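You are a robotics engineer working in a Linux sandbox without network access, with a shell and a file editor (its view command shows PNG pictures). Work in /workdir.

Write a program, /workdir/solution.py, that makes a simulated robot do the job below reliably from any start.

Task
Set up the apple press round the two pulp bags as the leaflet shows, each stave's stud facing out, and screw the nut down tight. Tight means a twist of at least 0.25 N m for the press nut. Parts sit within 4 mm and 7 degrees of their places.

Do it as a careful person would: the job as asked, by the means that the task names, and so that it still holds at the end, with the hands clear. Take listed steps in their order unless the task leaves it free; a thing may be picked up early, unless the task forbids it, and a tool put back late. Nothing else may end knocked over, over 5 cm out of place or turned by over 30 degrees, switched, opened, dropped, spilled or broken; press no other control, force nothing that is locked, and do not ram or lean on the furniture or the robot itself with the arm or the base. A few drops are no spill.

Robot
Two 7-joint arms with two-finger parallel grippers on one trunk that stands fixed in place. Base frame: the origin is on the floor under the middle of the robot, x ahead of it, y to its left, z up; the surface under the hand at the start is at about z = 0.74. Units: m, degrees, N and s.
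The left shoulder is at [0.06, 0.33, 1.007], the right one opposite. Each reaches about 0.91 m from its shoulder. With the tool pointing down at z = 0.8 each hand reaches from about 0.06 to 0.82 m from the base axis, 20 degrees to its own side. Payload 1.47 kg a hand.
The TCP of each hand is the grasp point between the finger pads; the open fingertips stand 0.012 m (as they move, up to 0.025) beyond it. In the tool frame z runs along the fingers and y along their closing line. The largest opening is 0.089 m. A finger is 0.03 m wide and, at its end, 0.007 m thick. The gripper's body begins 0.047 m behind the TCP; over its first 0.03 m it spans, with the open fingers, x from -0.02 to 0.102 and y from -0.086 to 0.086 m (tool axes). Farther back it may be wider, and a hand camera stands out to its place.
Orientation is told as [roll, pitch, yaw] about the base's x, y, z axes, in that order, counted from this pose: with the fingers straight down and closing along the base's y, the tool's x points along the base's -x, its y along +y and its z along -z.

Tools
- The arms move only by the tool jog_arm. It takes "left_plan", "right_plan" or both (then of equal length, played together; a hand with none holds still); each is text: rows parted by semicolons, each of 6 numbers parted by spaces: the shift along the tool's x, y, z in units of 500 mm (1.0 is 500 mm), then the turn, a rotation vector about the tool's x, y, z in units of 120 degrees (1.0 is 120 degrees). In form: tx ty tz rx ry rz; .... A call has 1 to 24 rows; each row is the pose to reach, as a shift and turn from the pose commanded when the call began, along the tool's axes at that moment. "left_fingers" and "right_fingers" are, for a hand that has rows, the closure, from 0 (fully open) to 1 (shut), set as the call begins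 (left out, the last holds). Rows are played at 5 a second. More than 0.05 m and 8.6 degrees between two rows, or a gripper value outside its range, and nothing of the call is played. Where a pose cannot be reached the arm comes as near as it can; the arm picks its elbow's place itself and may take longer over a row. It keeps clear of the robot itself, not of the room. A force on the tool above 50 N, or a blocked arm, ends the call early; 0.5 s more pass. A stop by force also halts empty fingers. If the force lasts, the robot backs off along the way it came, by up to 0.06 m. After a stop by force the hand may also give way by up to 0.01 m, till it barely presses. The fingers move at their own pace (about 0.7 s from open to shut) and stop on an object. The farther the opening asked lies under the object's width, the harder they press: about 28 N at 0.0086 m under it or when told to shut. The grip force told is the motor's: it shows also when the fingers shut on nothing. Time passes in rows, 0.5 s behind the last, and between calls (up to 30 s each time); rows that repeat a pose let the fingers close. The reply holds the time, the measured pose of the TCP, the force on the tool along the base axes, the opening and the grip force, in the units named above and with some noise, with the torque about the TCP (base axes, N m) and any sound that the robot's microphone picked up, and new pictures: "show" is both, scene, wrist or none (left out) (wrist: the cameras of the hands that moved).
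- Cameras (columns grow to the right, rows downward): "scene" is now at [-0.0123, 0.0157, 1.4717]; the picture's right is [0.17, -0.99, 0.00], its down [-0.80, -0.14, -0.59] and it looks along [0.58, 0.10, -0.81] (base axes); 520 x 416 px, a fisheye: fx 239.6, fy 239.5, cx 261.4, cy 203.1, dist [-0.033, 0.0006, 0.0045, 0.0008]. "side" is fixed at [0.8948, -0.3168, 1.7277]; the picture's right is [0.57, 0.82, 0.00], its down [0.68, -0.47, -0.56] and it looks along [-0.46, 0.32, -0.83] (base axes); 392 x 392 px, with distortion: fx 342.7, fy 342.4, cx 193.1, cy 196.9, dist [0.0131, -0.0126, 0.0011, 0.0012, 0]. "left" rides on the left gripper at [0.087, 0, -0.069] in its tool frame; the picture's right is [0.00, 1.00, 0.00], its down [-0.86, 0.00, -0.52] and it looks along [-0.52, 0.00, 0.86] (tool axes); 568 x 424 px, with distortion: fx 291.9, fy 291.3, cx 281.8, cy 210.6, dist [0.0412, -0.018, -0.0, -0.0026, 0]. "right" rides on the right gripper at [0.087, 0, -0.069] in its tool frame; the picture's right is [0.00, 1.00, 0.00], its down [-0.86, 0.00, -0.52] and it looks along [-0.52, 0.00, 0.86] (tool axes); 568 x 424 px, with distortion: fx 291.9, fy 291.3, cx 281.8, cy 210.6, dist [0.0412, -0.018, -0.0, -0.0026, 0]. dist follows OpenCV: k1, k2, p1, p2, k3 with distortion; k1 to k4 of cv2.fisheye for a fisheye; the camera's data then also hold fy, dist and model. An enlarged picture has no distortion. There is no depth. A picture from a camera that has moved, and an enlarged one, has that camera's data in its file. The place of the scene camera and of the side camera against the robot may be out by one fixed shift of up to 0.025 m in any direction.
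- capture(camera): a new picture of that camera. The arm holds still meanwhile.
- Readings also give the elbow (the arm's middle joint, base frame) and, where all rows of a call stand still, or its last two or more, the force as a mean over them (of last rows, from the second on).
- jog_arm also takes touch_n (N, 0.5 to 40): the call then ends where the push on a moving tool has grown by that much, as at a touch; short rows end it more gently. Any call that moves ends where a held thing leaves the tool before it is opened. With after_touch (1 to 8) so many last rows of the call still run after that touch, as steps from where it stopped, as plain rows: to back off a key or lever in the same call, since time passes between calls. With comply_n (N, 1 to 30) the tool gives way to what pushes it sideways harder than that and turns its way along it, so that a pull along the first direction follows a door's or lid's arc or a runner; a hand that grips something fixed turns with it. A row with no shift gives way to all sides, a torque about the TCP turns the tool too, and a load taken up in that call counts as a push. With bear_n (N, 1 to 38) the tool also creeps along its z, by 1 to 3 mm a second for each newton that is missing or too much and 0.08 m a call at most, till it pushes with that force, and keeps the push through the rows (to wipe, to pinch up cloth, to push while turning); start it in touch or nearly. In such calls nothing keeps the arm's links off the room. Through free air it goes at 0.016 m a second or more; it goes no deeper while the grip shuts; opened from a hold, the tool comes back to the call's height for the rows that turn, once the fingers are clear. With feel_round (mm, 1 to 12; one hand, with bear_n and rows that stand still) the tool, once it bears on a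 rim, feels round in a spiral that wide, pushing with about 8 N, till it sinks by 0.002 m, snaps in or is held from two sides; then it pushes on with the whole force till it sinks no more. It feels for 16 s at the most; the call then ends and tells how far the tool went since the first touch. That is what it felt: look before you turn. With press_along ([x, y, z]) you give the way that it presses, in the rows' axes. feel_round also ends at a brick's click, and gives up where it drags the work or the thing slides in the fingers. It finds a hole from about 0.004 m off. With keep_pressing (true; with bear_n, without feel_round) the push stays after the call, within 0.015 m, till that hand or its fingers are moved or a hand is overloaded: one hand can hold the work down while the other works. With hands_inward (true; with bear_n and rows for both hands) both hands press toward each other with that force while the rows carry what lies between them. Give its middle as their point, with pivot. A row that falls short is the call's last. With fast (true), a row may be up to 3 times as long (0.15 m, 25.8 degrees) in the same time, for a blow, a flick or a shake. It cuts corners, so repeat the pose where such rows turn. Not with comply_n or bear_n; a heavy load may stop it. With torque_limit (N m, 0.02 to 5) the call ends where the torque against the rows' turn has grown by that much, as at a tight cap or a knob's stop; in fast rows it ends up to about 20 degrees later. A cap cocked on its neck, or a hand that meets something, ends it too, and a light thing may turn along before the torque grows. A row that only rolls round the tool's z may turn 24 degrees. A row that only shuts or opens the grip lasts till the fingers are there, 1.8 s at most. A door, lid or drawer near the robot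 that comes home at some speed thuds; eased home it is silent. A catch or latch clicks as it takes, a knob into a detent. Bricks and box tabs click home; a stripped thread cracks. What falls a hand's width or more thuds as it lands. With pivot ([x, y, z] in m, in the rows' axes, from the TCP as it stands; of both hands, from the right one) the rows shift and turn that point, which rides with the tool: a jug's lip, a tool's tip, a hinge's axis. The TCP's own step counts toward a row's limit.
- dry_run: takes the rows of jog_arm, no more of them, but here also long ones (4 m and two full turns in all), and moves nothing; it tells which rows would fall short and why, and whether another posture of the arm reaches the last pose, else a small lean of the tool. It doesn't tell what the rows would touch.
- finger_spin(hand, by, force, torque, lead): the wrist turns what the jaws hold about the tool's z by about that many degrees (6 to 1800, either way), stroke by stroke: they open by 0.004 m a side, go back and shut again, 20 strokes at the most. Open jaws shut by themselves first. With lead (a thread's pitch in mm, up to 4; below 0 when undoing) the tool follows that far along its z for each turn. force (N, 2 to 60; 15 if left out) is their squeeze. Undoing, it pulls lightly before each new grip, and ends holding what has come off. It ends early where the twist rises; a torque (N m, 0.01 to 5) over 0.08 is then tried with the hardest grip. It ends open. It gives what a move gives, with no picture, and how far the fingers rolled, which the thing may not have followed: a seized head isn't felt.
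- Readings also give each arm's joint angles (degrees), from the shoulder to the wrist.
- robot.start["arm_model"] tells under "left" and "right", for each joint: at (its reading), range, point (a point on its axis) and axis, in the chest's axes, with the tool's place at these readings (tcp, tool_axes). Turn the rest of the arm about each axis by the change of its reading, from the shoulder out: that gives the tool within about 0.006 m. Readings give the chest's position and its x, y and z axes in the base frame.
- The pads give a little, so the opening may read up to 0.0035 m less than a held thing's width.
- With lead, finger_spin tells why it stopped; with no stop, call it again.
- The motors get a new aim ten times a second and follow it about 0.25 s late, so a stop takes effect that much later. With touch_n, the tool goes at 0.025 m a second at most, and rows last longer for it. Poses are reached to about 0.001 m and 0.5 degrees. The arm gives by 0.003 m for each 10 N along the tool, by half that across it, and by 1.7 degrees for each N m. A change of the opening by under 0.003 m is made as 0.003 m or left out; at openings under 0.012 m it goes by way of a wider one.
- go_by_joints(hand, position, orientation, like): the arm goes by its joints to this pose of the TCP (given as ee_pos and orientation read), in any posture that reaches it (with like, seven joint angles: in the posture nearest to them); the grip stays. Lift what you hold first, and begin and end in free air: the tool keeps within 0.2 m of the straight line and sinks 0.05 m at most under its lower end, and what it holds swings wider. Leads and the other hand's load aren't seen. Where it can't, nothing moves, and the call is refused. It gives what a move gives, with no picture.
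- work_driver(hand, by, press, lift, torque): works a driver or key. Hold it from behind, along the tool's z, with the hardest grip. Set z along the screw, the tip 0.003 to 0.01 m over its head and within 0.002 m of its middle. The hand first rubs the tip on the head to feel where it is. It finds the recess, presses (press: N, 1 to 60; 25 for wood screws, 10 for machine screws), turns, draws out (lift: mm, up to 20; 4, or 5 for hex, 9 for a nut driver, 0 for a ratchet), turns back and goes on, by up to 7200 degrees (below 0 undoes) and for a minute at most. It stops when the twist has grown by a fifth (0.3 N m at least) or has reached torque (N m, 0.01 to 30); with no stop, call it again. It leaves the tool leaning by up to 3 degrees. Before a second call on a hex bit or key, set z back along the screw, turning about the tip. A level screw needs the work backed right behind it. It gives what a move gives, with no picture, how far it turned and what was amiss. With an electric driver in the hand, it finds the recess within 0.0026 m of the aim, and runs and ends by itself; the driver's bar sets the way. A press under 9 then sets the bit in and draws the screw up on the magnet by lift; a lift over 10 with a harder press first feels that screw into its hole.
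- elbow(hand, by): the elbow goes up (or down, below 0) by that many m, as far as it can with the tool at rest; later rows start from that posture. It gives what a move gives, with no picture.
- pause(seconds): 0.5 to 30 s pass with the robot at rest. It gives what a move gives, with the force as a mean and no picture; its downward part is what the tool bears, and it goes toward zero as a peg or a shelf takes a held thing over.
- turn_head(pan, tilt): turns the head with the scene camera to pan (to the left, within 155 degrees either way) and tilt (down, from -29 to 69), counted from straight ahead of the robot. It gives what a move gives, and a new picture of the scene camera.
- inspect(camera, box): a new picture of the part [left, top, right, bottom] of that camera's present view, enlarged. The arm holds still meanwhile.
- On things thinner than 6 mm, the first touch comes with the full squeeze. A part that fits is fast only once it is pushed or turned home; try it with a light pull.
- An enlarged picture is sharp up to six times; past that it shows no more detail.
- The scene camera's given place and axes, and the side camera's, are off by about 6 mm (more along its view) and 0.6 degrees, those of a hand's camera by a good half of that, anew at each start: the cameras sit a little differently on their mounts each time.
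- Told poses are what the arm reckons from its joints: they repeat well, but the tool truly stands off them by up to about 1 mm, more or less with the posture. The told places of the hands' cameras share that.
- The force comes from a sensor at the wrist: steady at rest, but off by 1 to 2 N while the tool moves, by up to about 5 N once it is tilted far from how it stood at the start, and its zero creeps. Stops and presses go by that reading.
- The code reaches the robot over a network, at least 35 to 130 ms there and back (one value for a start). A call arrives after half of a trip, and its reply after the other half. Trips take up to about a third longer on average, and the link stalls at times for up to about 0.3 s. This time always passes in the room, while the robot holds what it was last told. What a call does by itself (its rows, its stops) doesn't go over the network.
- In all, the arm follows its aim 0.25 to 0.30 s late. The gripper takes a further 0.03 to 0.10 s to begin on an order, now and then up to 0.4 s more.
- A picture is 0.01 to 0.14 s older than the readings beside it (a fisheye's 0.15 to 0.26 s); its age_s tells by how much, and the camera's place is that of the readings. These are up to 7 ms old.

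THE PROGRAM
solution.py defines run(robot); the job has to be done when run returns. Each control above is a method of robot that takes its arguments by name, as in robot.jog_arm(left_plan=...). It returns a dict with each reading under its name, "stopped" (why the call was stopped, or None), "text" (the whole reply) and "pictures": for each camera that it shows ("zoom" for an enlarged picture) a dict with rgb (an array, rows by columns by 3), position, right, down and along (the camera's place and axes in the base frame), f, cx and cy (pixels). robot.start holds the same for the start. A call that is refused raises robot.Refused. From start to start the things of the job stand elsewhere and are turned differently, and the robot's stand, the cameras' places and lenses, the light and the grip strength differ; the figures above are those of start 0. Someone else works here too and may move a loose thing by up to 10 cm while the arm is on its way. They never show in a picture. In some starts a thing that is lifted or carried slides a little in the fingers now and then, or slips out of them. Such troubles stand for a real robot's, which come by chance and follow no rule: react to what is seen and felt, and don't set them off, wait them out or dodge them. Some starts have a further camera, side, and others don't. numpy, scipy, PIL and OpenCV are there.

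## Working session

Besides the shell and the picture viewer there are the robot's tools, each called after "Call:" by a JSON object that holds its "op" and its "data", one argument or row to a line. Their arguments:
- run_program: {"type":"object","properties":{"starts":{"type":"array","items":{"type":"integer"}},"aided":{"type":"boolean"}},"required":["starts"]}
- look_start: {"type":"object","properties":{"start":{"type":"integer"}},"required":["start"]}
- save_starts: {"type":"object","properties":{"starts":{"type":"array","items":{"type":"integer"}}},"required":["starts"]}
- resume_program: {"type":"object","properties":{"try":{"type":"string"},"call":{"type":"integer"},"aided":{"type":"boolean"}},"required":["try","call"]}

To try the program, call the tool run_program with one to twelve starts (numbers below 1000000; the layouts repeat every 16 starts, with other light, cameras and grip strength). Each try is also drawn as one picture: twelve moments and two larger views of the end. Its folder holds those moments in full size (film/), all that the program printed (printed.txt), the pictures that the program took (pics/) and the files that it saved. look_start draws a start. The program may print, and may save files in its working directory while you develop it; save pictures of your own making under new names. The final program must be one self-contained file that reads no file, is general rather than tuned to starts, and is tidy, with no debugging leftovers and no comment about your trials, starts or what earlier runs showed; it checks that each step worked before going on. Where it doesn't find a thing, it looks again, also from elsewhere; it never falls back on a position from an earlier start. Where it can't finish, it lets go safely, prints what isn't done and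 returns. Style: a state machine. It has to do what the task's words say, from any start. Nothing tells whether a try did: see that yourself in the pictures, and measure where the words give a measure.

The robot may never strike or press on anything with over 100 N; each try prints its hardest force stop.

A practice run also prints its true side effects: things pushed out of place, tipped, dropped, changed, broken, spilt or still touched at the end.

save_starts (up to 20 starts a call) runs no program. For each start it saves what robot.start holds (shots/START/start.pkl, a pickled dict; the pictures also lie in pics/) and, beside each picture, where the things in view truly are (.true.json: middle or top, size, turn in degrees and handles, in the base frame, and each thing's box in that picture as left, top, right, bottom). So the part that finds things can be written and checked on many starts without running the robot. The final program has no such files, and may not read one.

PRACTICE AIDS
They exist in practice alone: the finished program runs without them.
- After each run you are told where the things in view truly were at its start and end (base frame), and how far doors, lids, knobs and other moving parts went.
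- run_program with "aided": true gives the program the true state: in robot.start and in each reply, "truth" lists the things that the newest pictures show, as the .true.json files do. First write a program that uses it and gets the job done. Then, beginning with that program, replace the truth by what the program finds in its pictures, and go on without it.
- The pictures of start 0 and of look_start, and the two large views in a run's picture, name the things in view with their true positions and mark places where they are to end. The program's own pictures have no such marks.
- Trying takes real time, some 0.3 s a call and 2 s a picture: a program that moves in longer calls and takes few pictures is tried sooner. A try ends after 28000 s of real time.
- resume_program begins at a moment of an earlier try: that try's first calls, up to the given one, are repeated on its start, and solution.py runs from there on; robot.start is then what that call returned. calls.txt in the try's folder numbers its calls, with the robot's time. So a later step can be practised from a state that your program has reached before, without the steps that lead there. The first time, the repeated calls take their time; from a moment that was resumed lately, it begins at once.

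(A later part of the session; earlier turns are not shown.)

```bash
cd /workdir; cat src/i_job.py src/z_run.py
```

```text
# ---------------------------------------------------------------- the job

# Where the left camera looks from and at, counted from the press, and how it is turned; the right one mirrors it.
CLOSE_STATIONS = [((-0.03, 0.10, 0.33), 180), ((0.02, 0.06, 0.36), 70), ((-0.16, -0.04, 0.31), 220)]
WIDE_STATIONS = [((-0.15, 0.12, 0.43), (-0.18, 0.12, 0)), ((-0.04, 0.30, 0.43), (-0.06, 0.30, 0)),
                 ((0.12, 0.16, 0.43), (0.05, 0.18, 0)), ((0.02, 0.24, 0.43), (0.18, 0.16, 0)),
                 ((0.10, 0.50, 0.43), (0.08, 0.42, 0)), ((-0.15, 0.50, 0.43), (-0.18, 0.43, 0))]
SETBACKS_IN_A_ROW = 14
HOOP_WEIGHT, STAVE_SPREAD = 2.6, 1.7 * MM
TIGHT, MOST_STROKES, NUT_CLEARANCE = 0.45, 24, 72 * MM
SNUG, NUT_GRIP, NUT_DOWN = 0.25, (0, 0, 223 * MM), 196 * MM


class State(enum.Enum):
    """Each state is run by the job's method of that name, which gives the next one."""

    FIND_PRESS = enum.auto()
    CALIBRATE = enum.auto()
    SURVEY = enum.auto()
    RELOCATE = enum.auto()
    CHOOSE = enum.auto()
    LOOK = enum.auto()
    PICK = enum.auto()
    DRAG = enum.auto()
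    CARRY = enum.auto()
    INSPECT = enum.auto()
    HAND_OVER = enum.auto()
    LINE_UP = enum.auto()
    SEAT = enum.auto()
    VERIFY = enum.auto()
    SET_DOWN = enum.auto()
    SCREW = enum.auto()
    REGRIP = enum.auto()
    TIGHTEN = enum.auto()
    CHECK_NUT = enum.auto()
    RECOVER = enum.auto()
    FINISH = enum.auto()
    DONE = enum.auto()


class Job:
    """The state machine. A state that fails raises a Setback, which leads to RECOVER."""

    def __init__(self, robot):
        self.bench = Bench()
        self.arms = left, right = Arm(robot, 'left', self.bench), Arm(robot, 'right', self.bench)
        left.other, right.other = right, left
        self.planner = Planner(self.bench, self.arms)
        self.seats, self.plan, self.unsure_spot, self.doubted = [], None, None, None
        self.setbacks = self.surveys = self.parts_seen = self.strokes = self.idle_twist = 0
        self.calibrated = self.relocated = self.tight = False

    def run(self, state=State.FIND_PRESS):
        while state is not State.DONE:
            try:
                state = getattr(self, state.name.lower())()
            except Setback as setback:
                print(f'{state.name}: {setback}')
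                self.setbacks += 1
                state = State.RECOVER if self.setbacks <= SETBACKS_IN_A_ROW else State.FINISH

    @property
    def holder(self):
        return next((arm for arm in self.arms if arm.held), None)

    def open_steps(self):
        """The leaflet's steps that are still to do, each with the seats that are left."""
        filled = [(part.kind, part.seat) for part in self.bench.parts]
        steps = [(kind, [seat for seat in seats if (kind, seat) not in filled]) for kind, seats in STEPS]
        return [(kind, seats) for kind, seats in steps if seats]

    def park(self):
        """Sends both arms home, beginning with one that has a way."""
        with contextlib.suppress(Setback):
            self.arms[0].go_home()
        for arm in self.arms[::-1]:
            arm.go_home()

    def sidestep(self):
        """A shift of the cameras that differs from each look round to the next."""
        self.surveys += 1
        return turn(Z, 137 * self.surveys)[:3, :3] @ [0.06, 0, -0.03] * (self.surveys > 2)

    def press_views(self, arm, aside=0):
        middle, mirror = self.bench.press.pose[:3, 3], np.array([1, arm.sign, 1])
        arm.ready_to_look()
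        return [arm.picture(middle + 0.07 * Z, 0.125) for eye, yaw in CLOSE_STATIONS
                if arm.aim(middle + mirror * np.add(eye, aside), middle + 0.07 * Z, arm.sign * yaw)]

    def wide_views(self, arm, aside):
        middle, mirror = self.bench.press.pose[:3, 3], np.array([1, arm.sign, 1])
        return [arm.picture() for eye, target in WIDE_STATIONS
                if arm.aim(middle + mirror * (eye + aside), middle + mirror * (target + aside * [1, 1, 0]), 180)]

    def near_views(self, spot, aside):
        arm = self.arms[int(spot[1] < self.bench.press.pose[1, 3])]
        arm.ready_to_look()
        spot = np.array([*spot[:2], TABLE + 0.02])
        return [arm.picture() for offset in level(circle(0.11, 3, 180), 0.36)
                if arm.aim(spot + offset * [1, arm.sign, 1] + aside, spot, 180)]

    def search(self, views, middle, reach):
        self.bench.survey(views, middle[:2] - reach, middle[:2] + reach)

    # ------------------------------------------------------------ finding things

    def find_press(self):
        self.park()
        aside, views = self.sidestep(), []
        for arm in self.arms:
            arm.ready_to_look()
            if not arm.aim(aside + [0.40, arm.sign * 0.28, 1.2], aside * [2, 3, 0] + [0.52, arm.sign * 0.03, TABLE], 180):
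                raise Setback(f'the {arm.side} arm cannot look over the bench')
            views.append(arm.picture())
            arm.camera.learn_colours(views[-1:])
        self.bench.find_press(views)
        return State.CALIBRATE

    def calibrate(self):
        """Measures the press and the cameras' mounts from many sides, and finds all the other things."""
        middle, aside, close, wide = self.bench.press.pose[:3, 3], self.sidestep(), [], []
        for arm in self.arms[::-1]:
            close += self.press_views(arm, aside * [0.5, 0.5, -0.5])
            wide += self.wide_views(arm, aside)
        self.bench.press.pose, quality = calibrate(self.bench.press.pose, close + wide)
        if quality < 0.7 - 0.04 * self.setbacks:
            raise Setback('the pictures of the press base do not agree')
        for arm in self.arms:
            arm.camera.learn_colours([view for view in wide if view.camera is arm.camera])
        self.search(wide, middle + 0.03 * X, [0.38, 0.7])
        self.calibrated, self.parts_seen = True, len(self.bench.parts)
        return State.CHOOSE

    def survey(self):
        """Looks round the spot that is in doubt; over the whole bench if there is none or that doesn't help."""
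        spot, self.unsure_spot, aside = self.unsure_spot, None, self.sidestep()
        if spot is not None:
            self.search(self.near_views(spot, aside / 2), spot, 0.24)
            return State.SURVEY if len(self.bench.parts) < self.parts_seen else State.CHOOSE
        close, wide = [], []
        for arm in self.arms:
            close += self.press_views(arm)
            wide += self.wide_views(arm, aside)
        self.bench.find_press(close)
        self.search(wide, self.bench.press.pose[:3, 3] + 0.03 * X, [0.38, 0.7])
        self.parts_seen = len(self.bench.parts)
        return State.CHOOSE

    def relocate(self):
        """Finds the press again with the free hand's camera."""
        self.plan, self.relocated = None, True
        self.bench.find_press(self.press_views(self.holder.other))
        return State.CARRY

    # ------------------------------------------------------------ taking a part

    def choose(self):
        """Plans to take a part for the next step; else to draw one clear, or to lay aside what is next to one."""
        kind, self.seats = next(iter(self.open_steps()), (NUTS, []))
        parts = self.bench.strays()[:1] or (self.bench.loose(kind) if self.seats else self.bench.of(NUTS))
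        if parts and parts[0].kind is not kind:
            kind, self.seats = parts[0].kind, []
        if not parts:
            raise Setback(f'no {kind.name} is in sight')
        self.plan = self.planner.pick(parts, self.seats)[1] or self.planner.drag(parts, self.seats)[1]
        if not self.plan:
            self.plan, self.seats = self.planner.pick(self.bench.neighbours(parts), [])[1], []
        if not self.plan:
            raise Setback(f'no {kind.name} can be reached')
        return State.LOOK

    def look(self):
        """Measures the chosen part from above it."""
        arm, part, tool, posture, way, opening = self.plan[:6]
        arm.other.go_home()
        if arm.opening > opening + 3 * MM:
            arm.fingers(opening)
        arm.travel(way[:1], postures=[posture])
        before, view = part.pose, arm.picture(part.middle, part.shape.radius + 0.035)
        if not self.bench.refit(part, [view], MARGINS[-1]):
            raise Setback(f'the {part.kind.name} is not where it was')
        distance, angle = apart(part.pose @ inverse(before) @ tool, tool)
        if distance > 12 * MM or angle > 12:
            return State.CHOOSE
        if isinstance(self.plan, Drag):
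            return State.DRAG
        found = self.planner.approach(arm, part, self.plan.grasp, arm.trace([tool], arm.joints))
        if not found:
            raise Setback(f'the {part.kind.name} has less room than it seemed')
        self.plan = found[1]
        return State.PICK

    def pick(self):
        arm, part, _, _, way, opening, grasp = self.plan
        if arm.ease_in(way, opening) > 2.5 * MM:
            raise Setback(f'the fingers met something on their way to the {part.kind.name}')
        self.bench.vacated.append(part.middle[:2])
        idle_twist = arm.moment[2]
        arm.grip(part, grasp.width)
        if part.seat is not None:
            self.idle_twist = idle_twist
            return State.SCREW
        arm.leave()
        return State.CARRY

    def drag(self):
        arm, part, tool, _, way, opening, by = self.plan
        arm.ease_in(way, opening)
        if not arm.feel(raised(tool, -0.01), 3, 2 * MM):
            raise Setback(f'the fingers found no {part.kind.name} to draw')
        arm.play([arm.tool, *line(arm.tool, shift(by) @ arm.tool, 5 * MM)], bear_n=6)
        part.pose = shift(by) @ part.pose
        arm.leave()
        self.unsure_spot, self.setbacks = part.middle, self.setbacks + 1
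        return State.SURVEY

    # ------------------------------------------------------------ bringing it to its seat

    def carry(self):
        """Decides how the part in hand gets to a seat."""
        arm, self.plan = self.holder, None
        part = arm.held
        if self.seats:
            self.plan = self.planner.seating(arm, part.kind, arm.hold, arm.width, self.seats, part)[1]
            if self.plan:
                return State.INSPECT if part.kind is STAVES and not part.stud_seen else State.LINE_UP
        if self.seats and part.kind is STAVES:
            self.plan = self.planner.hand_over(arm, self.seats)[1]
        return State.HAND_OVER if self.plan else State.SET_DOWN

    def check_stave(self, view):
        """Measures the stave in hand and looks for its stud; tells whether that is where it was taken to be."""
        arm = self.holder
        arm.measure_load(view)
        before = arm.held.pose
        find_stud(arm.held, [view], [arm.body], resting=False)
        arm.take(arm.held, arm.width)
        return apart(before, arm.held.pose)[1] < 90

    def inspect(self):
        """Shows the other camera the face of the stave that is likeliest to have the stud."""
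        arm, self.plan = self.holder, None
        stave, other = arm.held, arm.other
        other.go_home()
        spots = self.planner.meeting_spots(other)
        facing = [2 * (1 - unit(other.chain.points[1] + 0.3 * X - T[:3, 3]) @ T[:3, 0]) for T in spots]
        arm.travel([T @ inverse(arm.hold) for T in spots], facing + np.sin(np.arange(len(spots)) * self.setbacks))
        sights = unit([(1, y, z) for y in (0, 0.6, -0.6) for z in (0.6, 0, -0.6)]) @ stave.pose[:3, :3].T
        studs = place(inverse(arm.tool) @ stave.pose, [STUD, STUD * [1, 1, -1]])
        hidden = [arm.body[0].hides(place(inverse(arm.tool), stave.middle + 0.2 * sight), studs) @ [3, 0.5]
                  for sight in sights]
        other.look(stave.middle, sights, 0.2, np.array(hidden))
        self.check_stave(other.picture(stave.middle, 0.07))
        if not stave.stud_seen:
            raise Setback('the stud was not on the side that was looked at')
        return State.CARRY

    def hand_over(self):
        giver, stave, tool, posture, grasp, taker_posture = self.plan
        taker, opening = giver.other, grasp.width + 2 * PASSING_SLACK
        if not giver.is_at(tool):
            taker.go_home()
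            giver.travel([tool], postures=[posture])
        if abs(taker.opening - opening) > 0.03:
            taker.fingers(opening)
        stand_off = backed(stave.pose @ grasp.pose, STAND_OFF)
        taker.travel([stand_off], postures=[taker.trace([stand_off], taker_posture)])
        if not self.check_stave(taker.picture(stave.middle, 0.07)):
            return State.CARRY
        if not stave.stud_seen:
            return State.INSPECT
        tool = stave.pose @ grasp.pose
        if not can_pass(inverse(giver.hold), giver.width, grasp) or apart(backed(tool, STAND_OFF), stand_off)[0] > 0.02:
            raise Setback('the stave has slid in the fingers')
        if taker.ease_in([backed(tool, STAND_OFF / 2), tool], opening) > 2.5 * MM:
            raise Setback('the fingers met something on their way to the stave')
        taker.grip(stave, grasp.width)
        giver.fingers(giver.width + 2 * PASSING_SLACK)
        giver.move(backed(giver.tool, STAND_OFF))
        return State.CARRY

    def side_view(self, arm):
        """The other camera's view of the press and the load over it, shifted to show the press where it is."""
        other, target = arm.other, arm.held.middle - 0.04 * Z
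        sights = np.vstack([level(circle(1, 12, heading(arm.tool)), height) for height in (0.7, 1.2)])
        other.look(target, sights, 0.27, 4 * abs(sights @ arm.tool[:3, 0]) + 2 * (sights @ arm.tool[:3, 0] < -0.1))
        view = other.picture(target, 0.11)
        if (shown := self.bench.press_as_shown(view, [arm.body])) is not None:
            view.tool = self.bench.press.pose @ inverse(shown) @ view.tool
        return view

    def line_up(self):
        """Brings the part over its seat, and measures both in one picture."""
        arm, part, _, posture, _, _, T = self.plan
        kind = part.kind
        arm.other.go_home()
        over = self.bench.press.pose @ T @ shift(kind.entry) @ inverse(arm.hold)
        arm.travel([over], postures=[arm.trace([over], posture)])
        view = arm.picture((part.middle + place(self.bench.press.pose @ T, kind.shape.middle)) / 2,
                           max(kind.shape.radius + 0.04, 0.085))
        before, fit = part.pose, arm.measure_load(view)
        if (press := self.bench.press_as_shown(view)) is not None:
            self.bench.move_press(press)
        elif not self.relocated:
            return State.RELOCATE
        if kind is HOOPS:
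            arm.measure_load(view, self.side_view(arm))
        if kind is STAVES and part is not self.doubted and has_slid(before, fit, view):
            self.doubted, part.stud_seen = part, False
            return State.INSPECT
        tool = raised(self.bench.press.pose @ T @ inverse(arm.hold), kind.drop)
        if Mover(arm.width, self.bench.bodies(part)).room(tool, MM) < 0:
            raise Setback(f'the {kind.name} has slid too far in the fingers')
        return State.SEAT

    def lower(self, goal):
        """Lowers the part in hand by feel; tells whether it has come to rest."""
        arm = self.holder
        tool = goal @ inverse(arm.hold)
        if arm.held.kind is HOOPS:
            return not arm.feel(raised(tool, 3.5 * MM), 3, 3 * MM) and arm.settle(goal, HOOP_WEIGHT)
        if arm.held.kind is STAVES:
            # The studs reach only just under the hoop, so each stave is stood against its socket's outer wall.
            outer = shift(STAVE_SPREAD * goal[:3, 0]) @ tool
            return arm.feel(raised(outer, -5 * MM), 5, 4 * MM, [raised(tool, 9 * MM), raised(outer, 5 * MM)])
        return arm.feel(raised(tool, -5 * MM), 5, 4 * MM)

    def seat(self):
        """Lowers the part into its seat, feeling round for a hole where it stops short, and lets go of it."""
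        arm, part, _, _, opening, seat, T = self.plan
        kind, goal = part.kind, self.bench.press.pose @ T
        arm.move(raised(goal @ inverse(arm.hold), kind.entry[2]), speed=0.08)
        self.idle_twist, self.relocated = arm.moment[2], False
        at_rest = self.lower(goal)
        if kind in (STAVES, BRIDGES, WASHERS) and (part.pose - goal)[2, 3] > kind.leeway:
            arm.play([arm.tool] * 2, bear_n=8, feel_round=3)
            note('   round', mm(inverse(goal) @ part.pose), arm.force, arm.moment)
            if kind is STAVES and (part.pose - goal)[2, 3] < kind.leeway:
                at_rest = self.lower(part.pose)
        height = (part.pose - goal)[2, 3]
        if not at_rest or height > kind.leeway:
            arm.move(raised(arm.tool, kind.entry[2] - height), speed=0.08)
            part.stud_seen = False
            raise Setback(f'the {kind.name} stopped {height / MM:.0f} mm over its seat')
        part.seat = seat
        if kind is NUTS:
            return State.SCREW
        arm.release(opening)
        part.pose = goal
        arm.leave()
        return State.VERIFY

    def verify(self):
        """Checks that the part has stayed in its seat."""
        arm, part = self.plan[:2]
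        goal, views = part.pose, [arm.picture(part.middle, part.shape.radius + 0.02)]
        if not self.bench.is_seated(part, goal, views):
            for sight in level(circle(0.35, 2, 90), 1):
                arm.look(part.middle, [sight], 0.26)
                views.append(arm.picture(part.middle, part.shape.radius + 0.03))
            if not self.bench.is_seated(part, goal, views):
                part.seat = None
                raise Setback(f'the {part.kind.name} does not sit right')
        if part.kind is STAVES and stud_mark(goal, views, self.bench.bodies(part)) < BRASS:
            part.seat, part.stud_seen = None, False
            find_stud(part, views, self.bench.bodies(part))
            raise Setback('the stave does not have its stud out')
        self.plan, self.setbacks = None, 0
        return State.CHOOSE

    def set_down(self):
        """Lays the part in hand on a free spot."""
        arm = self.holder
        self.setbacks += 1
        self.plan = self.planner.clearing(arm, self.seats)[1]
        if not self.plan:
            raise Setback(f'there is no free spot for the {arm.held.kind.name}')
        _, part, tool, posture, opening = self.plan[:5]
        arm.other.go_home()
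        arm.travel([raised(tool, 0.03)], postures=[arm.trace([raised(tool, 0.03)], posture)])
        arm.feel(raised(tool, -0.02), 4)
        arm.release(opening)
        arm.leave()
        self.plan, self.unsure_spot = None, part.middle
        return State.SURVEY

    # ------------------------------------------------------------ screwing the nut down

    def screw(self):
        """Turns the nut by half a turn about the spindle; in small steps from where the twist rises."""
        arm, press, start = self.holder, self.bench.press.pose, self.holder.tool
        rows = [press @ turn(Z, -angle) @ inverse(press) @ start for angle in np.linspace(0, 180, 24)[1:]]
        if arm.play(rows, bear_n=3, torque_limit=SNUG) or arm.moment[2] - self.idle_twist > SNUG / 2:
            note('   snug', -heading(arm.tool @ inverse(start)), arm.tool[:3, 3] / MM, arm.force, arm.moment, arm.opening / MM)
            return State.TIGHTEN
        note('   stroke', (arm.held.pose[2, 3] - TABLE) / MM, arm.tool[:3, 3] / MM, arm.force, arm.moment, arm.opening / MM)
        self.bench.move_press(shift(*(arm.tool - rows[-1])[:2, 3] / 2, 0) @ press)
        return State.REGRIP

    def tighten(self):
        """Turns the nut on in small steps, reading the twist at rest."""
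        arm = self.holder
        for _ in range(12):
            twist = arm.wrench(arm.tool @ turn(Z, 6))[5] - self.idle_twist
            note('   creep', heading(arm.tool), arm.tool[:3, 3] / MM, arm.force, arm.moment, arm.opening / MM, twist)
            if twist > TIGHT:
                return State.CHECK_NUT
        return State.REGRIP

    def regrip(self):
        """Opens the fingers clear of the nut's wings, goes back by half a turn and takes it again."""
        arm, nut = self.holder, self.holder.held
        self.strokes += 1
        if self.strokes > MOST_STROKES:
            return State.FINISH
        arm.release(NUT_CLEARANCE)
        upright = frame(place(self.bench.press.pose, NUT_GRIP), arm.tool[:3, 1], -Z)
        arm.play([arm.tool @ inverse(T) for T in STROKE[1:]])
        arm.move(upright @ inverse(STROKE[-1]))
        self.idle_twist = arm.moment[2]
        arm.grip(nut, arm.width)
        return State.SCREW

    def check_nut(self):
        """Lets go of the nut, and sees whether it has come down on to the washer."""
        arm, nut = self.holder, self.holder.held
        arm.release(NUT_CLEARANCE)
        arm.leave()
        views = [arm.picture(nut.middle, 0.05)]
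        nut.pose = max((Fit(NUT, raised(nut.pose, by), views, spread(1, 1, 4, 1, 1, 10), blockers=self.bench.bodies(nut))
                        for by in (0, 5 * MM, 10 * MM)), key=lambda fit: fit.quality).pose
        note('   nut at', (nut.pose[2, 3] - TABLE) / MM, [round(f.quality, 2) for f in FITS[-3:]])
        if nut.pose[2, 3] > TABLE + NUT_DOWN:
            raise Setback('the nut is stiff before it is down')
        self.tight = True
        return State.FINISH

    # ------------------------------------------------------------ after a setback, and at the end

    def recover(self):
        """Gets both hands into free air, and goes on with what is held or with a fresh look."""
        if self.plan:
            self.planner.failed.append(self.plan.tool)
            self.plan, self.unsure_spot = None, self.plan.part.middle
        self.arms[0].call('pause', seconds=0.5)
        if self.holder and self.holder.held.seat is not None:
            self.holder.release(NUT_CLEARANCE)
        for arm in sorted(self.arms, key=lambda arm: arm.held is not None):
            arm.leave()
        if self.holder or self.setbacks % 3 == 0:
            self.unsure_spot = None
        if self.holder:
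            return State.SET_DOWN if self.setbacks % 5 == 0 else State.CARRY
        return State.SURVEY if self.calibrated else State.FIND_PRESS

    def finish(self):
        """Lets go of what is held, gets the hands clear, and tells what isn't done."""
        self.seats = []
        with contextlib.suppress(Setback):
            if self.holder and self.holder.held.seat is not None:
                self.holder.release(NUT_CLEARANCE)
            if self.holder:
                self.set_down()
        with contextlib.suppress(Setback):
            if arm := self.holder:
                arm.feel(raised(arm.tool, TABLE - arm.tool[2, 3]), 4)
                arm.release(arm.width + 0.01)
        for step in (*(arm.leave for arm in self.arms), self.park):
            with contextlib.suppress(Setback):
                step()
        left = [f'{len(seats)} x {kind.name} not set' for kind, seats in self.open_steps()]
        left += [] if self.tight else ['nut not tight']
        print('Not done: ' + ', '.join(left) + '.' if left else 'The press is set up and the nut is tight.')
        return State.DONE


def run(robot):
    Job(robot).run()
```

```bash
cd /workdir; cat dev/snap.py; cat dev/top.py; cat dev/dev_run.py; cat dev/build.py; tail -n 3 tmp/m19.out tmp/m20.out | cut -c1-200
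```

```text
"""helpers to look into a snapshot: job=snap('tmp/mock/16',66,'seat')"""
import sys,os; sys.path.insert(0,'/workdir/dev')
exec(compile(open('/workdir/dev/lib.py').read(),'/workdir/dev/lib.py','exec'))
exec(compile(open('/workdir/dev/dev_run.py').read(),'/workdir/dev/dev_run.py','exec'))
def note(*a): print(*[round(float(x),3) if isinstance(x,(float,np.floating)) else x for x in a])
def folder(d): return d if os.path.isdir(d) else glob.glob(f'/workdir/runs/{d}*')[0]
def trace(d): return pickle.load(open(folder(d)+'/trace.pkl','rb'))
def snap(d,n,name=None):
    sn=[x for x in trace(d)['snaps'] if x[0]==n and name in (None,x[1])][0]
    return thaw(sn[2],None)
from tools import pic_files
@functools.cache
def _tr(d): return trace(d)
def readings(d,n):
    R=_tr(d)['replies']
    while 'left_opening' not in R[n][2]: n-=1
    return R[n][2]
def view(d,n,job):
    kw=_tr(d)['replies'][n][1]; r=readings(d,n); arm=job.arms[kw['camera']=='right']
    return View(load(pic_files(folder(d))[n]),arm.camera,tool_of(r,arm.side),r[arm.side+'_opening'])
def over(v,items,k=2,r=1.,blockers=()):
    im=cv2.resize(v.rgb,None,fx=k,fy=k,interpolation=cv2.INTER_CUBIC)
    for i,(sh,T) in enumerate(items): draw(im,v,sh,T,[(0,255,255),(0,255,0),(255,0,255)][i%3],k,blockers,r)
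    return im
def top(job,extra=(),scale=900,box=(0.15,0.9,-0.7,0.7)):
    x0,x1,y0,y1=box; im=np.full((int((x1-x0)*scale),int((y1-y0)*scale),3),255,np.uint8)
    px=lambda P: np.column_stack([(y1-P[:,1])*scale,(x1-P[:,0])*scale]).astype(np.int32)
    for sh,T,col in [(p.shape,p.pose,(0,0,0) if p.seat is None else (150,150,150)) for p in job.bench.parts]+[(s,T,(255,0,0)) for s,T in extra]:
        for pc in sh.pieces: cv2.polylines(im,[cv2.convexHull(px(place(T,pc)))],True,col,1,cv2.LINE_AA)
    return im
def why(job,part):
    out=collections.Counter()
    for arm in job.arms:
        for g in part.kind.grasps:
            if not points_down(part.pose@g.pose,60): continue
            (q,),(c,)=arm.chain.postures([part.pose@g.pose],arm.joints)
            things=job.bench.bodies(part); cost,found=finger_room(part,g,things)
            r='room' if not found else 'reach' if c==np.inf else 'links' if not arm.links_are_free(q) else 'in' if not arm.way_out(Mover(found[1],things+[part.body]),found[0],q) else 'out' if not arm.way_out(Mover(g.width,things,[(part.shape,inverse(found[0])@part.pose)]),found[0],q) else 'OK'
            out[arm.side[0]+':'+r]+=1
    return dict(out)


# ---- development harness (not part of the final program)
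import base64, io, pickle, time, traceback, zlib
np.set_printoptions(precision=2, suppress=True, linewidth=220)
RESUME = None
STOP_AFTER = None
LOG = []


class Tap:
    def __init__(self, robot, n=0):
        self.robot, self.n, self.t, self.replies = robot, n, robot.start['t'], {}
        self.start, self.Refused = robot.start, robot.Refused

    def __getattr__(self, name):
        def call(**kw):
            try:
                r = getattr(self.robot, name)(**kw)
            except self.Refused as e:
                note('   REFUSED', name, e); self.replies.setdefault(('refused', self.n), []).append((name, str(e), kw)); raise
            self.n += 1; self.t = r.get('t', self.t)
            self.replies[self.n] = (name, kw, {k: v for k, v in r.items() if k != 'pictures'}, list(r.get('pictures') or {}))
            if r.get('stopped'): note('   stop', self.n, r['stopped'][:150])
            if 'sound' in r.get('text', '') or 'heard' in r.get('text', ''): note('   SOUND', self.n, [l for l in r['text'].splitlines() if 'sound' in l or 'heard' in l])
            return r
        return call


def note(*a):
    line = ' '.join(str(round(float(x), 3)) if isinstance(x, (float, np.floating)) else str(x) for x in a)
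    LOG.append(line)
    with open('log.txt', 'a') as f: f.write(line + '\n')


def mm(T):
    x = untwist(T); return np.r_[x[:3] * 1000, np.degrees(x[3:])].round(1)


def _truth(arm):
    t = arm.robot.replies[arm.robot.n][2].get('truth') or []
    h = [x for x in t if 'hoop' in x['name']]; s = [x for x in t if x['name'] == 'stave']
    if not h or len(s) < 10: return ''
    c = np.array([x['centre'] for x in s])[:, :2] * 1000; m = c.mean(0)
    o = np.argsort(np.degrees(np.arctan2(*(c - m).T[::-1])) % 360)
    return f"{(np.array(h[0]['centre']) * 1000).round()} {h[0]['tilt']} {''.join(str(s[i]['tilt']) for i in o)} r {np.linalg.norm(c - m, axis=1).mean():.2f}"


def _statics():
    out = {}
    for k in KINDS:
        out[id(k)] = ('kind', k.name); out[id(k.shape)] = ('shape', k.name)
        for i, g in enumerate(k.grasps): out[id(g)] = ('grasp', k.name, i)
    return out


def freeze(job):
    st = _statics()
    class P(pickle.Pickler):
        def persistent_id(self, o):
            if o is job.arms[0].robot: return ('robot',)
            if isinstance(o, type) and globals().get(o.__name__) is o: return ('class', o.__name__)
            return st.get(id(o))
    f = io.BytesIO(); P(f).dump(job); return zlib.compress(f.getvalue())


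def thaw(data, robot):
    kinds = {k.name: k for k in KINDS}
    class U(pickle.Unpickler):
        def persistent_load(self, p):
            if p[0] == 'robot': return robot
            if p[0] == 'class': return globals()[p[1]]
            k = kinds[p[1]]
            return k if p[0] == 'kind' else k.shape if p[0] == 'shape' else k.grasps[min(p[2], len(k.grasps) - 1)]
    return U(io.BytesIO(zlib.decompress(data))).load()


def tell_plan(p):
    if p is None: return ''
    s = f'{type(p).__name__} {p.arm.side[0]} {p.part.kind.name} at {(p.part.middle*1000).round().astype(int)} tip {(place(inverse(p.part.pose), p.tool[:3,3])*1000).round().astype(int) if type(p).__name__ in ("Pick","Drag") else (p.tool[:3,3]*1000).round().astype(int)} z {p.tool[:3,2]}'
    for k in ('opening', 'seat', 'by'):
        if hasattr(p, k): s += f' {k} {np.round(getattr(p, k), 3) if getattr(p, k) is not None else None}'
    if hasattr(p, 'way'): s += f' way {len(p.way)}'
    return s


SNAPS, FITS = [], []


def _wrap_state(name):
    inner = getattr(Job, name)
    def state(self):
        tap = self.arms[0].robot
        SNAPS.append((tap.n, name, freeze(self)))
        note(f'[{tap.n} t={tap.t:.0f} cpu={time.process_time():.0f}]', name.upper(), tell_plan(self.plan) if name in ('look', 'hand_over', 'line_up') else '')
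        if STOP_AFTER and STOP_AFTER(self, name): return State.DONE
        try:
            return inner(self)
        except Setback as e:
            note('   SETBACK', e); raise
    setattr(Job, name, state)


for _s in State:
    if _s is not State.DONE: _wrap_state(_s.name.lower())


def _wrap(owner, name, tell):
    inner = owner[name] if isinstance(owner, dict) else getattr(owner, name)
    def f(*a, **k):
        first = len(FITS); before = tell(*a) if tell else None
        try:
            r = inner(*a, **k)
        except Setback:
            r = 'setback'; raise
        finally:
            best = max(FITS[first:], key=lambda f: f.merit, default=None)
            if before: before(locals().get('r'), best)
            del FITS[first:]
        return r
    owner.__setitem__(name, f) if isinstance(owner, dict) else setattr(owner, name, f)


_fit_init = Fit.__init__
def _fit(self, *a, **k):
    _fit_init(self, *a, **k); FITS.append(self)
Fit.__init__ = _fit


def _moved(label, part):
    T = part.pose
    return lambda r, f: note('  ', label, part.kind.name, r if isinstance(r, (bool, np.bool_, str)) else '', *(('q', f.quality, 'c', f.cover, 'n', f.count, mm(inverse(T) @ f.pose)) if f else ()))


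def _parts(b):
    def tell(r, f):
        note('   found', ' '.join(f'{k.name[:5]}:{len(b.of(k))}' for k in KINDS), 'MISSING ' + ','.join(k.name for k in KINDS if b.missing(k)) if any(map(b.missing, KINDS)) else '')
    return tell


_wrap(Bench, 'refit', lambda b, p, v, m: _moved('refit', p) if len(v) == 1 else (lambda r, f, m=_moved('refit', p): r or m(r, f)))
_wrap(Bench, 'press_as_shown', lambda b, *a: _moved('press', b.press))
_wrap(Bench, 'is_seated', lambda b, p, *a: _moved('seated', p))
_wrap(Bench, 'survey', lambda b, *a: _parts(b))
_wrap(Arm, 'measure_load', lambda a, *v: _moved('load', a.held))
_wrap(Arm, 'grip', lambda a, p, w: lambda r, f: note('   grip', a.opening * 1000, a.force, a.other.force))
_wrap(Arm, 'feel', lambda a, g, *k: lambda r, f: note('   feel', r, mm(inverse(g) @ a.tool), a.force, a.moment))
_wrap(Arm, 'ease_in', lambda a, w, o: lambda r, f: note('   ease', mm(inverse(w[-1]) @ a.tool), a.force))
_wrap(globals(), 'calibrate', lambda p, v: lambda r, f: note('   calibrate', r[1], r[0][:3, 3] * 1000, heading(r[0]), *[mm(inverse(c.told) @ c.mount) for c in dict.fromkeys(w.camera for w in v)]))
_wrap(globals(), 'find_stud', lambda s, v, b: (lambda r, f, T=s.pose: note('   stud', s.stud_seen, 'flip', round(apart(T, s.pose)[1]), np.array([stud_mark(s.pose @ t, v, b) for t in STAVE_TWINS]))) if len(v) == 1 else None)


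def run(robot):
    if RESUME:
        n, name, data = pickle.loads(base64.b85decode(RESUME))
        tap = Tap(robot, n); job = thaw(data, tap); state = State[name.upper()]
    else:
        tap = Tap(robot); job = Job(tap); state = State.FIND_PRESS
    try:
        job.run(state)
    except Exception:
        note(traceback.format_exc()); print(traceback.format_exc()[-1200:])
    finally:
        note('END', tap.n, tap.t, time.process_time())
        SNAPS.append((tap.n, 'finish', freeze(job)))
        pickle.dump(dict(snaps=SNAPS, replies=tap.replies), open('trace.pkl', 'wb'))
    return job
"""build.py [final] [exp.py] [resume=RUN:CALL[:state]]: joins src parts into solution.py"""
import sys,glob,pickle,base64
parts=sorted(glob.glob('/workdir/src/[a-y]_*.py'))
parts+=['/workdir/src/z_run.py'] if 'final' in sys.argv else ['/workdir/dev/dev_run.py']+[a for a in sys.argv[1:] if a.endswith('.py')]
s=''.join(open(f).read() for f in parts)
for a in sys.argv[1:]:
    if a.startswith('resume='):
        run,n,*name=a[7:].split(':')
        snaps=pickle.load(open(glob.glob(f'/workdir/runs/{run}*/trace.pkl')[0],'rb'))['snaps']
        snap=[x for x in snaps if x[0]==int(n)]
        snap=([x for x in snap if name and x[1]==name[0]] or snap)[0]
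        snap=(snap[0],name[0] if name else snap[1],snap[2]); print('resume at',snap[:2])
        s=s.replace('RESUME = None','RESUME = %r'%base64.b85encode(pickle.dumps(snap)))
compile(s,'solution.py','exec')
open('/workdir/solution.py','w').write(s); print(len(s.splitlines()),'lines')
==> tmp/m19.out <==
HAND_OVER: the stave cannot be made out in the left hand
The press is set up and the nut is tight.
MOCK 19 t 968 cpu 176 hits 0 bad [] states {'survey': 1, 'drag': 0, 'set_down': 1, 'hand_over': 15, 'recover': 5}

==> tmp/m20.out <==
The press is set up and the nut is tight.
MOCK 20 t 878 cpu 197 hits 0 bad [] states {'survey': 2, 'drag': 0, 'set_down': 2, 'hand_over': 10, 'recover': 0}
```

```bash
cd /workdir; cat dev/mock.py; cat dev/mocks.sh; cat dev/lg.sh; ls runs | tail -20
```

```text
"""mock.py START [opts]: runs the program against a crude stand-in for the robot, built from my own models"""
import sys,os; sys.path.insert(0,'/workdir/dev')
exec(compile(open('/workdir/dev/lib.py').read(),'/workdir/dev/lib.py','exec'))
exec(compile(open('/workdir/dev/dev_run.py').read(),'/workdir/dev/dev_run.py','exec'))
KN={k.name:k for k in KINDS}; NM={'pulp bag':'bag','press hoop':'hoop','bridge block':'bridge','press':'press base'}
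def world(s):
    lab=pickle.load(open('/workdir/tmp/lab.pkl','rb'))[s]; det=pickle.load(open(f'/workdir/tmp/det{s}.pkl','rb'))
    ps=[Part(KN[NM.get(n,n)],T) for n,T in lab]+[Part(KN[n],T) for n,T in det if n in('rack','tray','washer','nut')]
    P=ps[0].pose
    L=pickle.load(open('/workdir/tmp/leaf.pkl','rb'))[s]
    if s in (17,22,27,31,24): L=on_table(P[0,3]+(.2 if s!=31 else .17),P[1,3],3)
    ps.append(Part(LEAFLETS,L))
    if not any(p.kind is WASHERS for p in ps): ps.append(Part(WASHERS,on_table(P[0,3]-.215,P[1,3]-.075,0)))
    return ps
def decal(o,z): return prism(o,z-1,z+.05)
COL={'press base':(150,45,40),'nut':(150,45,40),'leaflet':(225,225,220),'washer':(220,220,222),'tray':(215,215,210),'rack':(240,215,150),'bag':(238,208,135),'bridge':(240,218,160),'hoop':(55,55,58),'stave':(205,150,88),'half plate':(190,135,75)}
def planes_of(pieces): return [(p*MM,np.unique(ConvexHull(p*MM).equations.round(6)+0.,axis=0)) for p in pieces]
DRAW={k.name:[(a,b,COL[k.name]) for a,b in planes_of([p/MM for p in k.shape.pieces])] for k in KINDS}
DRAW['stave'][1]=(*DRAW['stave'][1][:2],(190,165,40)); DRAW['press base'][0]=(*DRAW['press base'][0][:2],(200,200,205))
for n,ps,c in (('press base',[decal(turned(rectangle(56.7,67.4,-15.3,15.3),a),52) for a in SOCKET_ANGLES],(70,20,18)),('press base',[box(-48,48,-6,6,36,44)],(175,60,50)),
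    ('rack',[decal(rectangle(-5.5,5.5,y-19,y+19),28) for y in range(-96,97,48)],(170,125,70)),('bridge',[decal(circle(8,16),24)],(80,65,40)),('washer',[decal(circle(7.6,16),10)],(70,65,60)),('nut',[decal(circle(7.4,16),20.5)],(50,20,20))):
    DRAW[n]+=[(a,b,c) for a,b in planes_of(ps)]
LIGHT=unit([.3,.45,1])
def render(things,C,f,c,size=(568,424)):
    u,v=np.meshgrid((np.arange(size[0])-c[0])/f,(np.arange(size[1])-c[1])/f); D=np.dstack([u,v,np.ones_like(u)]).astype(np.float32)
    dz=D@C[2,:3].astype(np.float32); Zb=np.where(dz<-1e-3,(TABLE-C[2,3])/np.minimum(dz,-1e-3),9).astype(np.float32)
    im=np.empty(D.shape,np.float32); im[:]=(128,104,84)
    for pieces,T in things:
        A=inverse(C)@T; shade=(T[:3,:3].T@LIGHT)
        for pts,pl,col in pieces:
            q=place(A,pts)
            if q[:,2].max()<.01: continue
            if q[:,2].min()<.01: x0,y0,x1,y1=0,0,*size
            else:
                p=q[:,:2]/q[:,2:]*f+c; x0,y0=np.maximum(p.min(0).astype(int),0); x1,y1=np.minimum(p.max(0).astype(int)+2,size)
            if x1<=x0 or y1<=y0: continue
            n=(pl[:,:3]@A[:3,:3].T); d=(pl[:,3]-n@A[:3,3]).astype(np.float32); n=n.astype(np.float32)
            R=D[y0:y1,x0:x1]; en=np.zeros(R.shape[:2],np.float32); lv=en+9; k=np.zeros(R.shape[:2],np.int16)
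            for i in range(len(n)):
                r=R[...,0]*n[i,0]+R[...,1]*n[i,1]+n[i,2]
                with np.errstate(all='ignore'): t=-d[i]/r
                if d[i]>0:
                    t=np.where(r<0,t,99); m=t>en; en=np.where(m,t,en); k[m]=i
                else: lv=np.minimum(lv,np.where(r>0,t,99))
            hit=(en<lv)&(en<Zb[y0:y1,x0:x1]+1e-5)&(en>0)
            Zb[y0:y1,x0:x1][hit]=en[hit]; im[y0:y1,x0:x1][hit]=(.82+.2*pl[:,:3]@shade)[k[hit],None]*np.array(col)
    return np.clip(cv2.GaussianBlur(im,(0,0),.6),0,255).astype(np.uint8)
@functools.cache
def hand_draw(w): return [(a,b,(25,25,25)) for a,b in planes_of(finger_pieces(w))]
FLOOR=Solids([prism(circle(102,24),29,36),*ring(99,102.3,36,54,24)]); FLOOR_NUT=Solids([prism(circle(7,12),30,203)])
class Mock:
    class Refused(Exception): pass
    def __init__(s,n,opts):
        s.start=pickle.load(open(f'/workdir/shots/{n%16}/start.pkl','rb')); s.parts=world(n); s.t=0; s.opts=opts; s.rng=np.random.default_rng(int(opts.get('seed',0)))
        s.ch={k:Chain(s.start,k) for k in('left','right')}; s.q={k:np.radians(s.start[k+'_joint angles']) for k in s.ch}
        s.T={k:tool_of(s.start,k) for k in s.ch}; s.w={k:FULL_OPENING for k in s.ch}; s.hold={k:None for k in s.ch}
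        s.mount={k:Camera(s.start['pictures'][k],s.T[k]).mount for k in s.ch}; s.hits=0; s.spun=0
    def reply(s,stopped=None,pics=None):
        r=dict(t=s.t,stopped=stopped,text='',pictures=pics or {})
        for k in s.ch:
            r.update({k+'_ee_pos':s.T[k][:3,3].copy(),k+'_orientation':Rotation.from_matrix((s.T[k]@DOWN)[:3,:3]).as_euler('xyz',degrees=True),k+'_joint angles':np.degrees(s.q[k]),k+'_opening':s.w[k],k+'_contact_force':np.zeros(3),k+'_moment':np.zeros(3),k+'_gripper_force':28.*bool(s.hold[k])})
            h=s.hold[k]
            if h and h[0].kind is HOOPS:
                F=-2.6*Z*np.clip((h[0].pose[2,3]-TABLE-.1215)/.001,0,1); r[k+'_contact_force']=F; r[k+'_moment']=np.cross(h[0].middle-s.T[k][:3,3],F)
            if h and h[0].kind is NUTS: r[k+'_moment']=Z*np.clip((s.spun-900)*.01,0,9)
        return r
    def room(s,k,T,spare=None):
        h=s.hold[k]; o='left' if k=='right' else 'right'
        th=[p for p in s.parts if not(h and p is h[0]) and p is not spare]
        r=Mover(s.w[k],[p.body for p in th]+[(gripper(whole_mm(s.w[o])),s.T[o])]).room(T,.002)
        if h:
            P=s.parts[0]; near=np.linalg.norm((T@h[1])[:2,3]-P.pose[:2,3])<.075
            r=min(r,gap(h[0].shape,T@h[1],[((FLOOR_NUT if h[0].kind is NUTS else FLOOR) if p is P and near else p.shape,p.pose) for p in th],min(.002,place(T@h[1],h[0].shape.corners)[:,2].min()-TABLE)))
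        return r
    def put(s,k,T):
        s.T[k]=T
        if s.hold[k]: s.hold[k][0].pose=T@s.hold[k][1]
    def fingers(s,k,w):
        if s.hold[k] and w<=s.w[k]: return
        s.hold[k]=None
        if w<s.w[k]:
            g=np.mgrid[-.014:.0141:.002,-s.w[k]/2:s.w[k]/2:.0005,fingertip(s.w[k])-.036:fingertip(s.w[k]):.002].reshape(3,-1).T
            for p in s.parts:
                if np.linalg.norm(p.middle-s.T[k][:3,3])>.15 or not p.kind.grasps: continue
                y=g[p.shape.distance(place(inverse(p.pose)@s.T[k],g))<0,1]
                if len(y) and np.ptp(y)>w:
                    p.pose=shift(-s.T[k][:3,1]*(y.max()+y.min())/2)@p.pose; w=np.ptp(y)+.0005; s.hold[k]=(p,inverse(s.T[k])@p.pose); break
        s.w[k]=w
    def jog_arm(s,**a):
        k='left' if 'left_plan' in a else 'right'; base=s.T[k]; rows=[np.array(r.split(),float) for r in a[k+'_plan'].split(';')]
        Ts=[base@twist(r*np.repeat([.5,np.radians(120)],3)) for r in rows]
        for A,B in zip([base]+Ts,Ts):
            d,an=apart(A,B); roll=abs(untwist(inverse(A)@B)[3:5]).max()<1e-3
            if d>.05 or an>(24 if roll else 8.6): raise s.Refused('row too long %.3f %.1f'%(d,an))
        if k+'_fingers' in a: s.fingers(k,(1-a[k+'_fingers'])*FULL_OPENING); s.t+=.4
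        drag=None
        if 'bear_n' in a and not s.hold[k]: drag=min(s.parts,key=lambda p:gap(gripper(0),base,[p.body],.01))
        s.t+=.5; r0=s.room(k,base,drag)
        for T in Ts:
            s.t+=.2; q,ok=s.ch[k].solve(T[None],s.q[k][None],8,False)
            if not ok[0]: note('   MOCK fell short'); return s.reply()
            r=s.room(k,T,drag)
            if 'touch_n' in a and r<min(r0,0)-.0002:
                for U in line(s.T[k],T,.0004):
                    s.put(k,U)
                    if s.room(k,U)<min(r0,0)-.0002: break
                return s.reply('touch')
            if r<min(r0,0)-.0015: note('   MOCK COLLISION jog',r); s.hits+=1
            if drag: drag.pose=shift(T[:3,3]-s.T[k][:3,3])@drag.pose
            if s.hold[k] and s.hold[k][0].kind is NUTS and apart(s.T[k],T)[0]<.002: s.spun+=np.degrees(untwist(inverse(s.T[k])@T)[5])
            s.q[k]=q[0]; s.put(k,T)
            if s.spun>900+100*a.get('torque_limit',99): return s.reply('torque')
        return s.reply()
    def go_by_joints(s,hand,position,orientation,like):
        k=hand; T=pose(Rotation.from_euler('xyz',orientation,degrees=True).as_matrix(),position)@DOWN
        q,ok=s.ch[k].solve(T[None],np.radians(like)[None],8,False)
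        if not ok[0]: raise s.Refused('out of reach')
        r=min(s.room(k,U) for U in s.ch[k].forward(np.linspace(s.q[k],q[0],25))[0])
        if r<0: note('   MOCK COLLISION swing',r); s.hits+=1
        s.t+=1.3+abs(q[0]-s.q[k]).max()*.6; s.q[k]=q[0]; s.put(k,T); return s.reply()
    def pause(s,seconds): s.t+=seconds; return s.reply()
    def shot(s,k,f,c):
        C=s.T[k]@s.mount[k]; th=[(DRAW[p.kind.name],p.pose) for p in s.parts]+[(hand_draw(whole_mm(s.w[j])),s.T[j]) for j in s.ch]
        pic=dict(rgb=render(th,C,f,c),f=f,cx=c[0],cy=c[1]); s.t+=.15
        if 'pics' in s.opts: cv2.imwrite('p%04d.jpg'%len(LOG),pic['rgb'][...,::-1])
        return pic
    def capture(s,camera): p=s.start['pictures'][camera]; return s.reply(pics={camera:s.shot(camera,p['f'],np.array([p['cx'],p['cy']]))})
    def inspect(s,camera,box):
        p=s.start['pictures'][camera]; z=568/(box[2]-box[0])
        return s.reply(pics={'zoom':s.shot(camera,p['f']*z,(np.array([p['cx'],p['cy']])+.5-box[:2])*z-.5)})
if __name__=='__main__':
    n=int(sys.argv[1]); opts=dict((a.split('=')+[1])[:2] for a in sys.argv[2:])
    d=f'/workdir/tmp/mock/{n}'; os.system(f'rm -rf {d}; mkdir -p {d}'); os.chdir(d)
    m=Mock(n,opts); STAVE_SPREAD=0; NUT_DOWN=1; calibrate=lambda press,views:(m.parts[0].pose.copy(),.8)
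    if 'prof' in opts:
        import cProfile,pstats; pr=cProfile.Profile(); pr.enable()
    job=run(m)
    if 'prof' in opts: pr.disable(); pstats.Stats(pr).sort_stats('cumtime').print_stats(45)
    P=m.parts[0].pose; err=[]
    for p in m.parts:
        if p.kind.seats:
            e=min((apart(P@T,p.pose) for g in p.kind.seats for T in g),key=lambda e:e[0]*1000+e[1]*(p.kind not in(NUTS,WASHERS)))
            if e[0]>.003 or e[1]>5 and p.kind not in(NUTS,WASHERS): err.append((p.kind.name,np.round(e,3)))
    print('MOCK',n,'t %.0f cpu %.0f'%(m.t,time.process_time()),'hits',m.hits,'bad',err,'states',{k:sum(s[1]==k for s in SNAPS) for k in('survey','drag','set_down','hand_over','recover')})
#!/bin/bash
# mocks.sh n n ...: runs mock episodes two at a time in the background on a frozen copy of the sources
cd /workdir; export OMP_NUM_THREADS=1
rm -rf tmp/frozen; cp -r src tmp/frozen; export SRC=/workdir/tmp/frozen
( printf '%s\n' "$@" | nice xargs -P 2 -I{} sh -c 'python3 dev/mock.py {} > "tmp/m$(echo {} | cut -d" " -f1).out" 2>&1' ) > /dev/null 2>&1 &
#!/bin/bash
# lg.sh RUN [from to]: compact log
d=$(ls -d /workdir/runs/$1* 2>/dev/null | head -1); [ -d "$1" ] && d=$1
awk -v a=${2:-0} -v b=${3:-99999} '/^\[[0-9]+ /{n=substr($1,2)+0} n>=a&&n<=b' $d/log.txt | grep -v "force on the tool changed by as much\|stop [0-9]* touch\|\] CARRY\|\] CHOOSE\|\] PICK\|\] VERIFY\|\] RECOVER" | sed 's/np.float64//g; s/  */ /g; s/\[ /[/g; s/ c 0.0 n/ n/; s/ cpu=/,/; s/ opening / o/' | cut -c1-${W:-170}
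030_start2
031_start2
032_start100
032_start101
032_start102
032_start103
032_start104
032_start105
032_start106
032_start107
032_start108
032_start109
032_start110
032_start111
033_start208
033_start210
033_start211
033_start212
033_start214
033_start215
```

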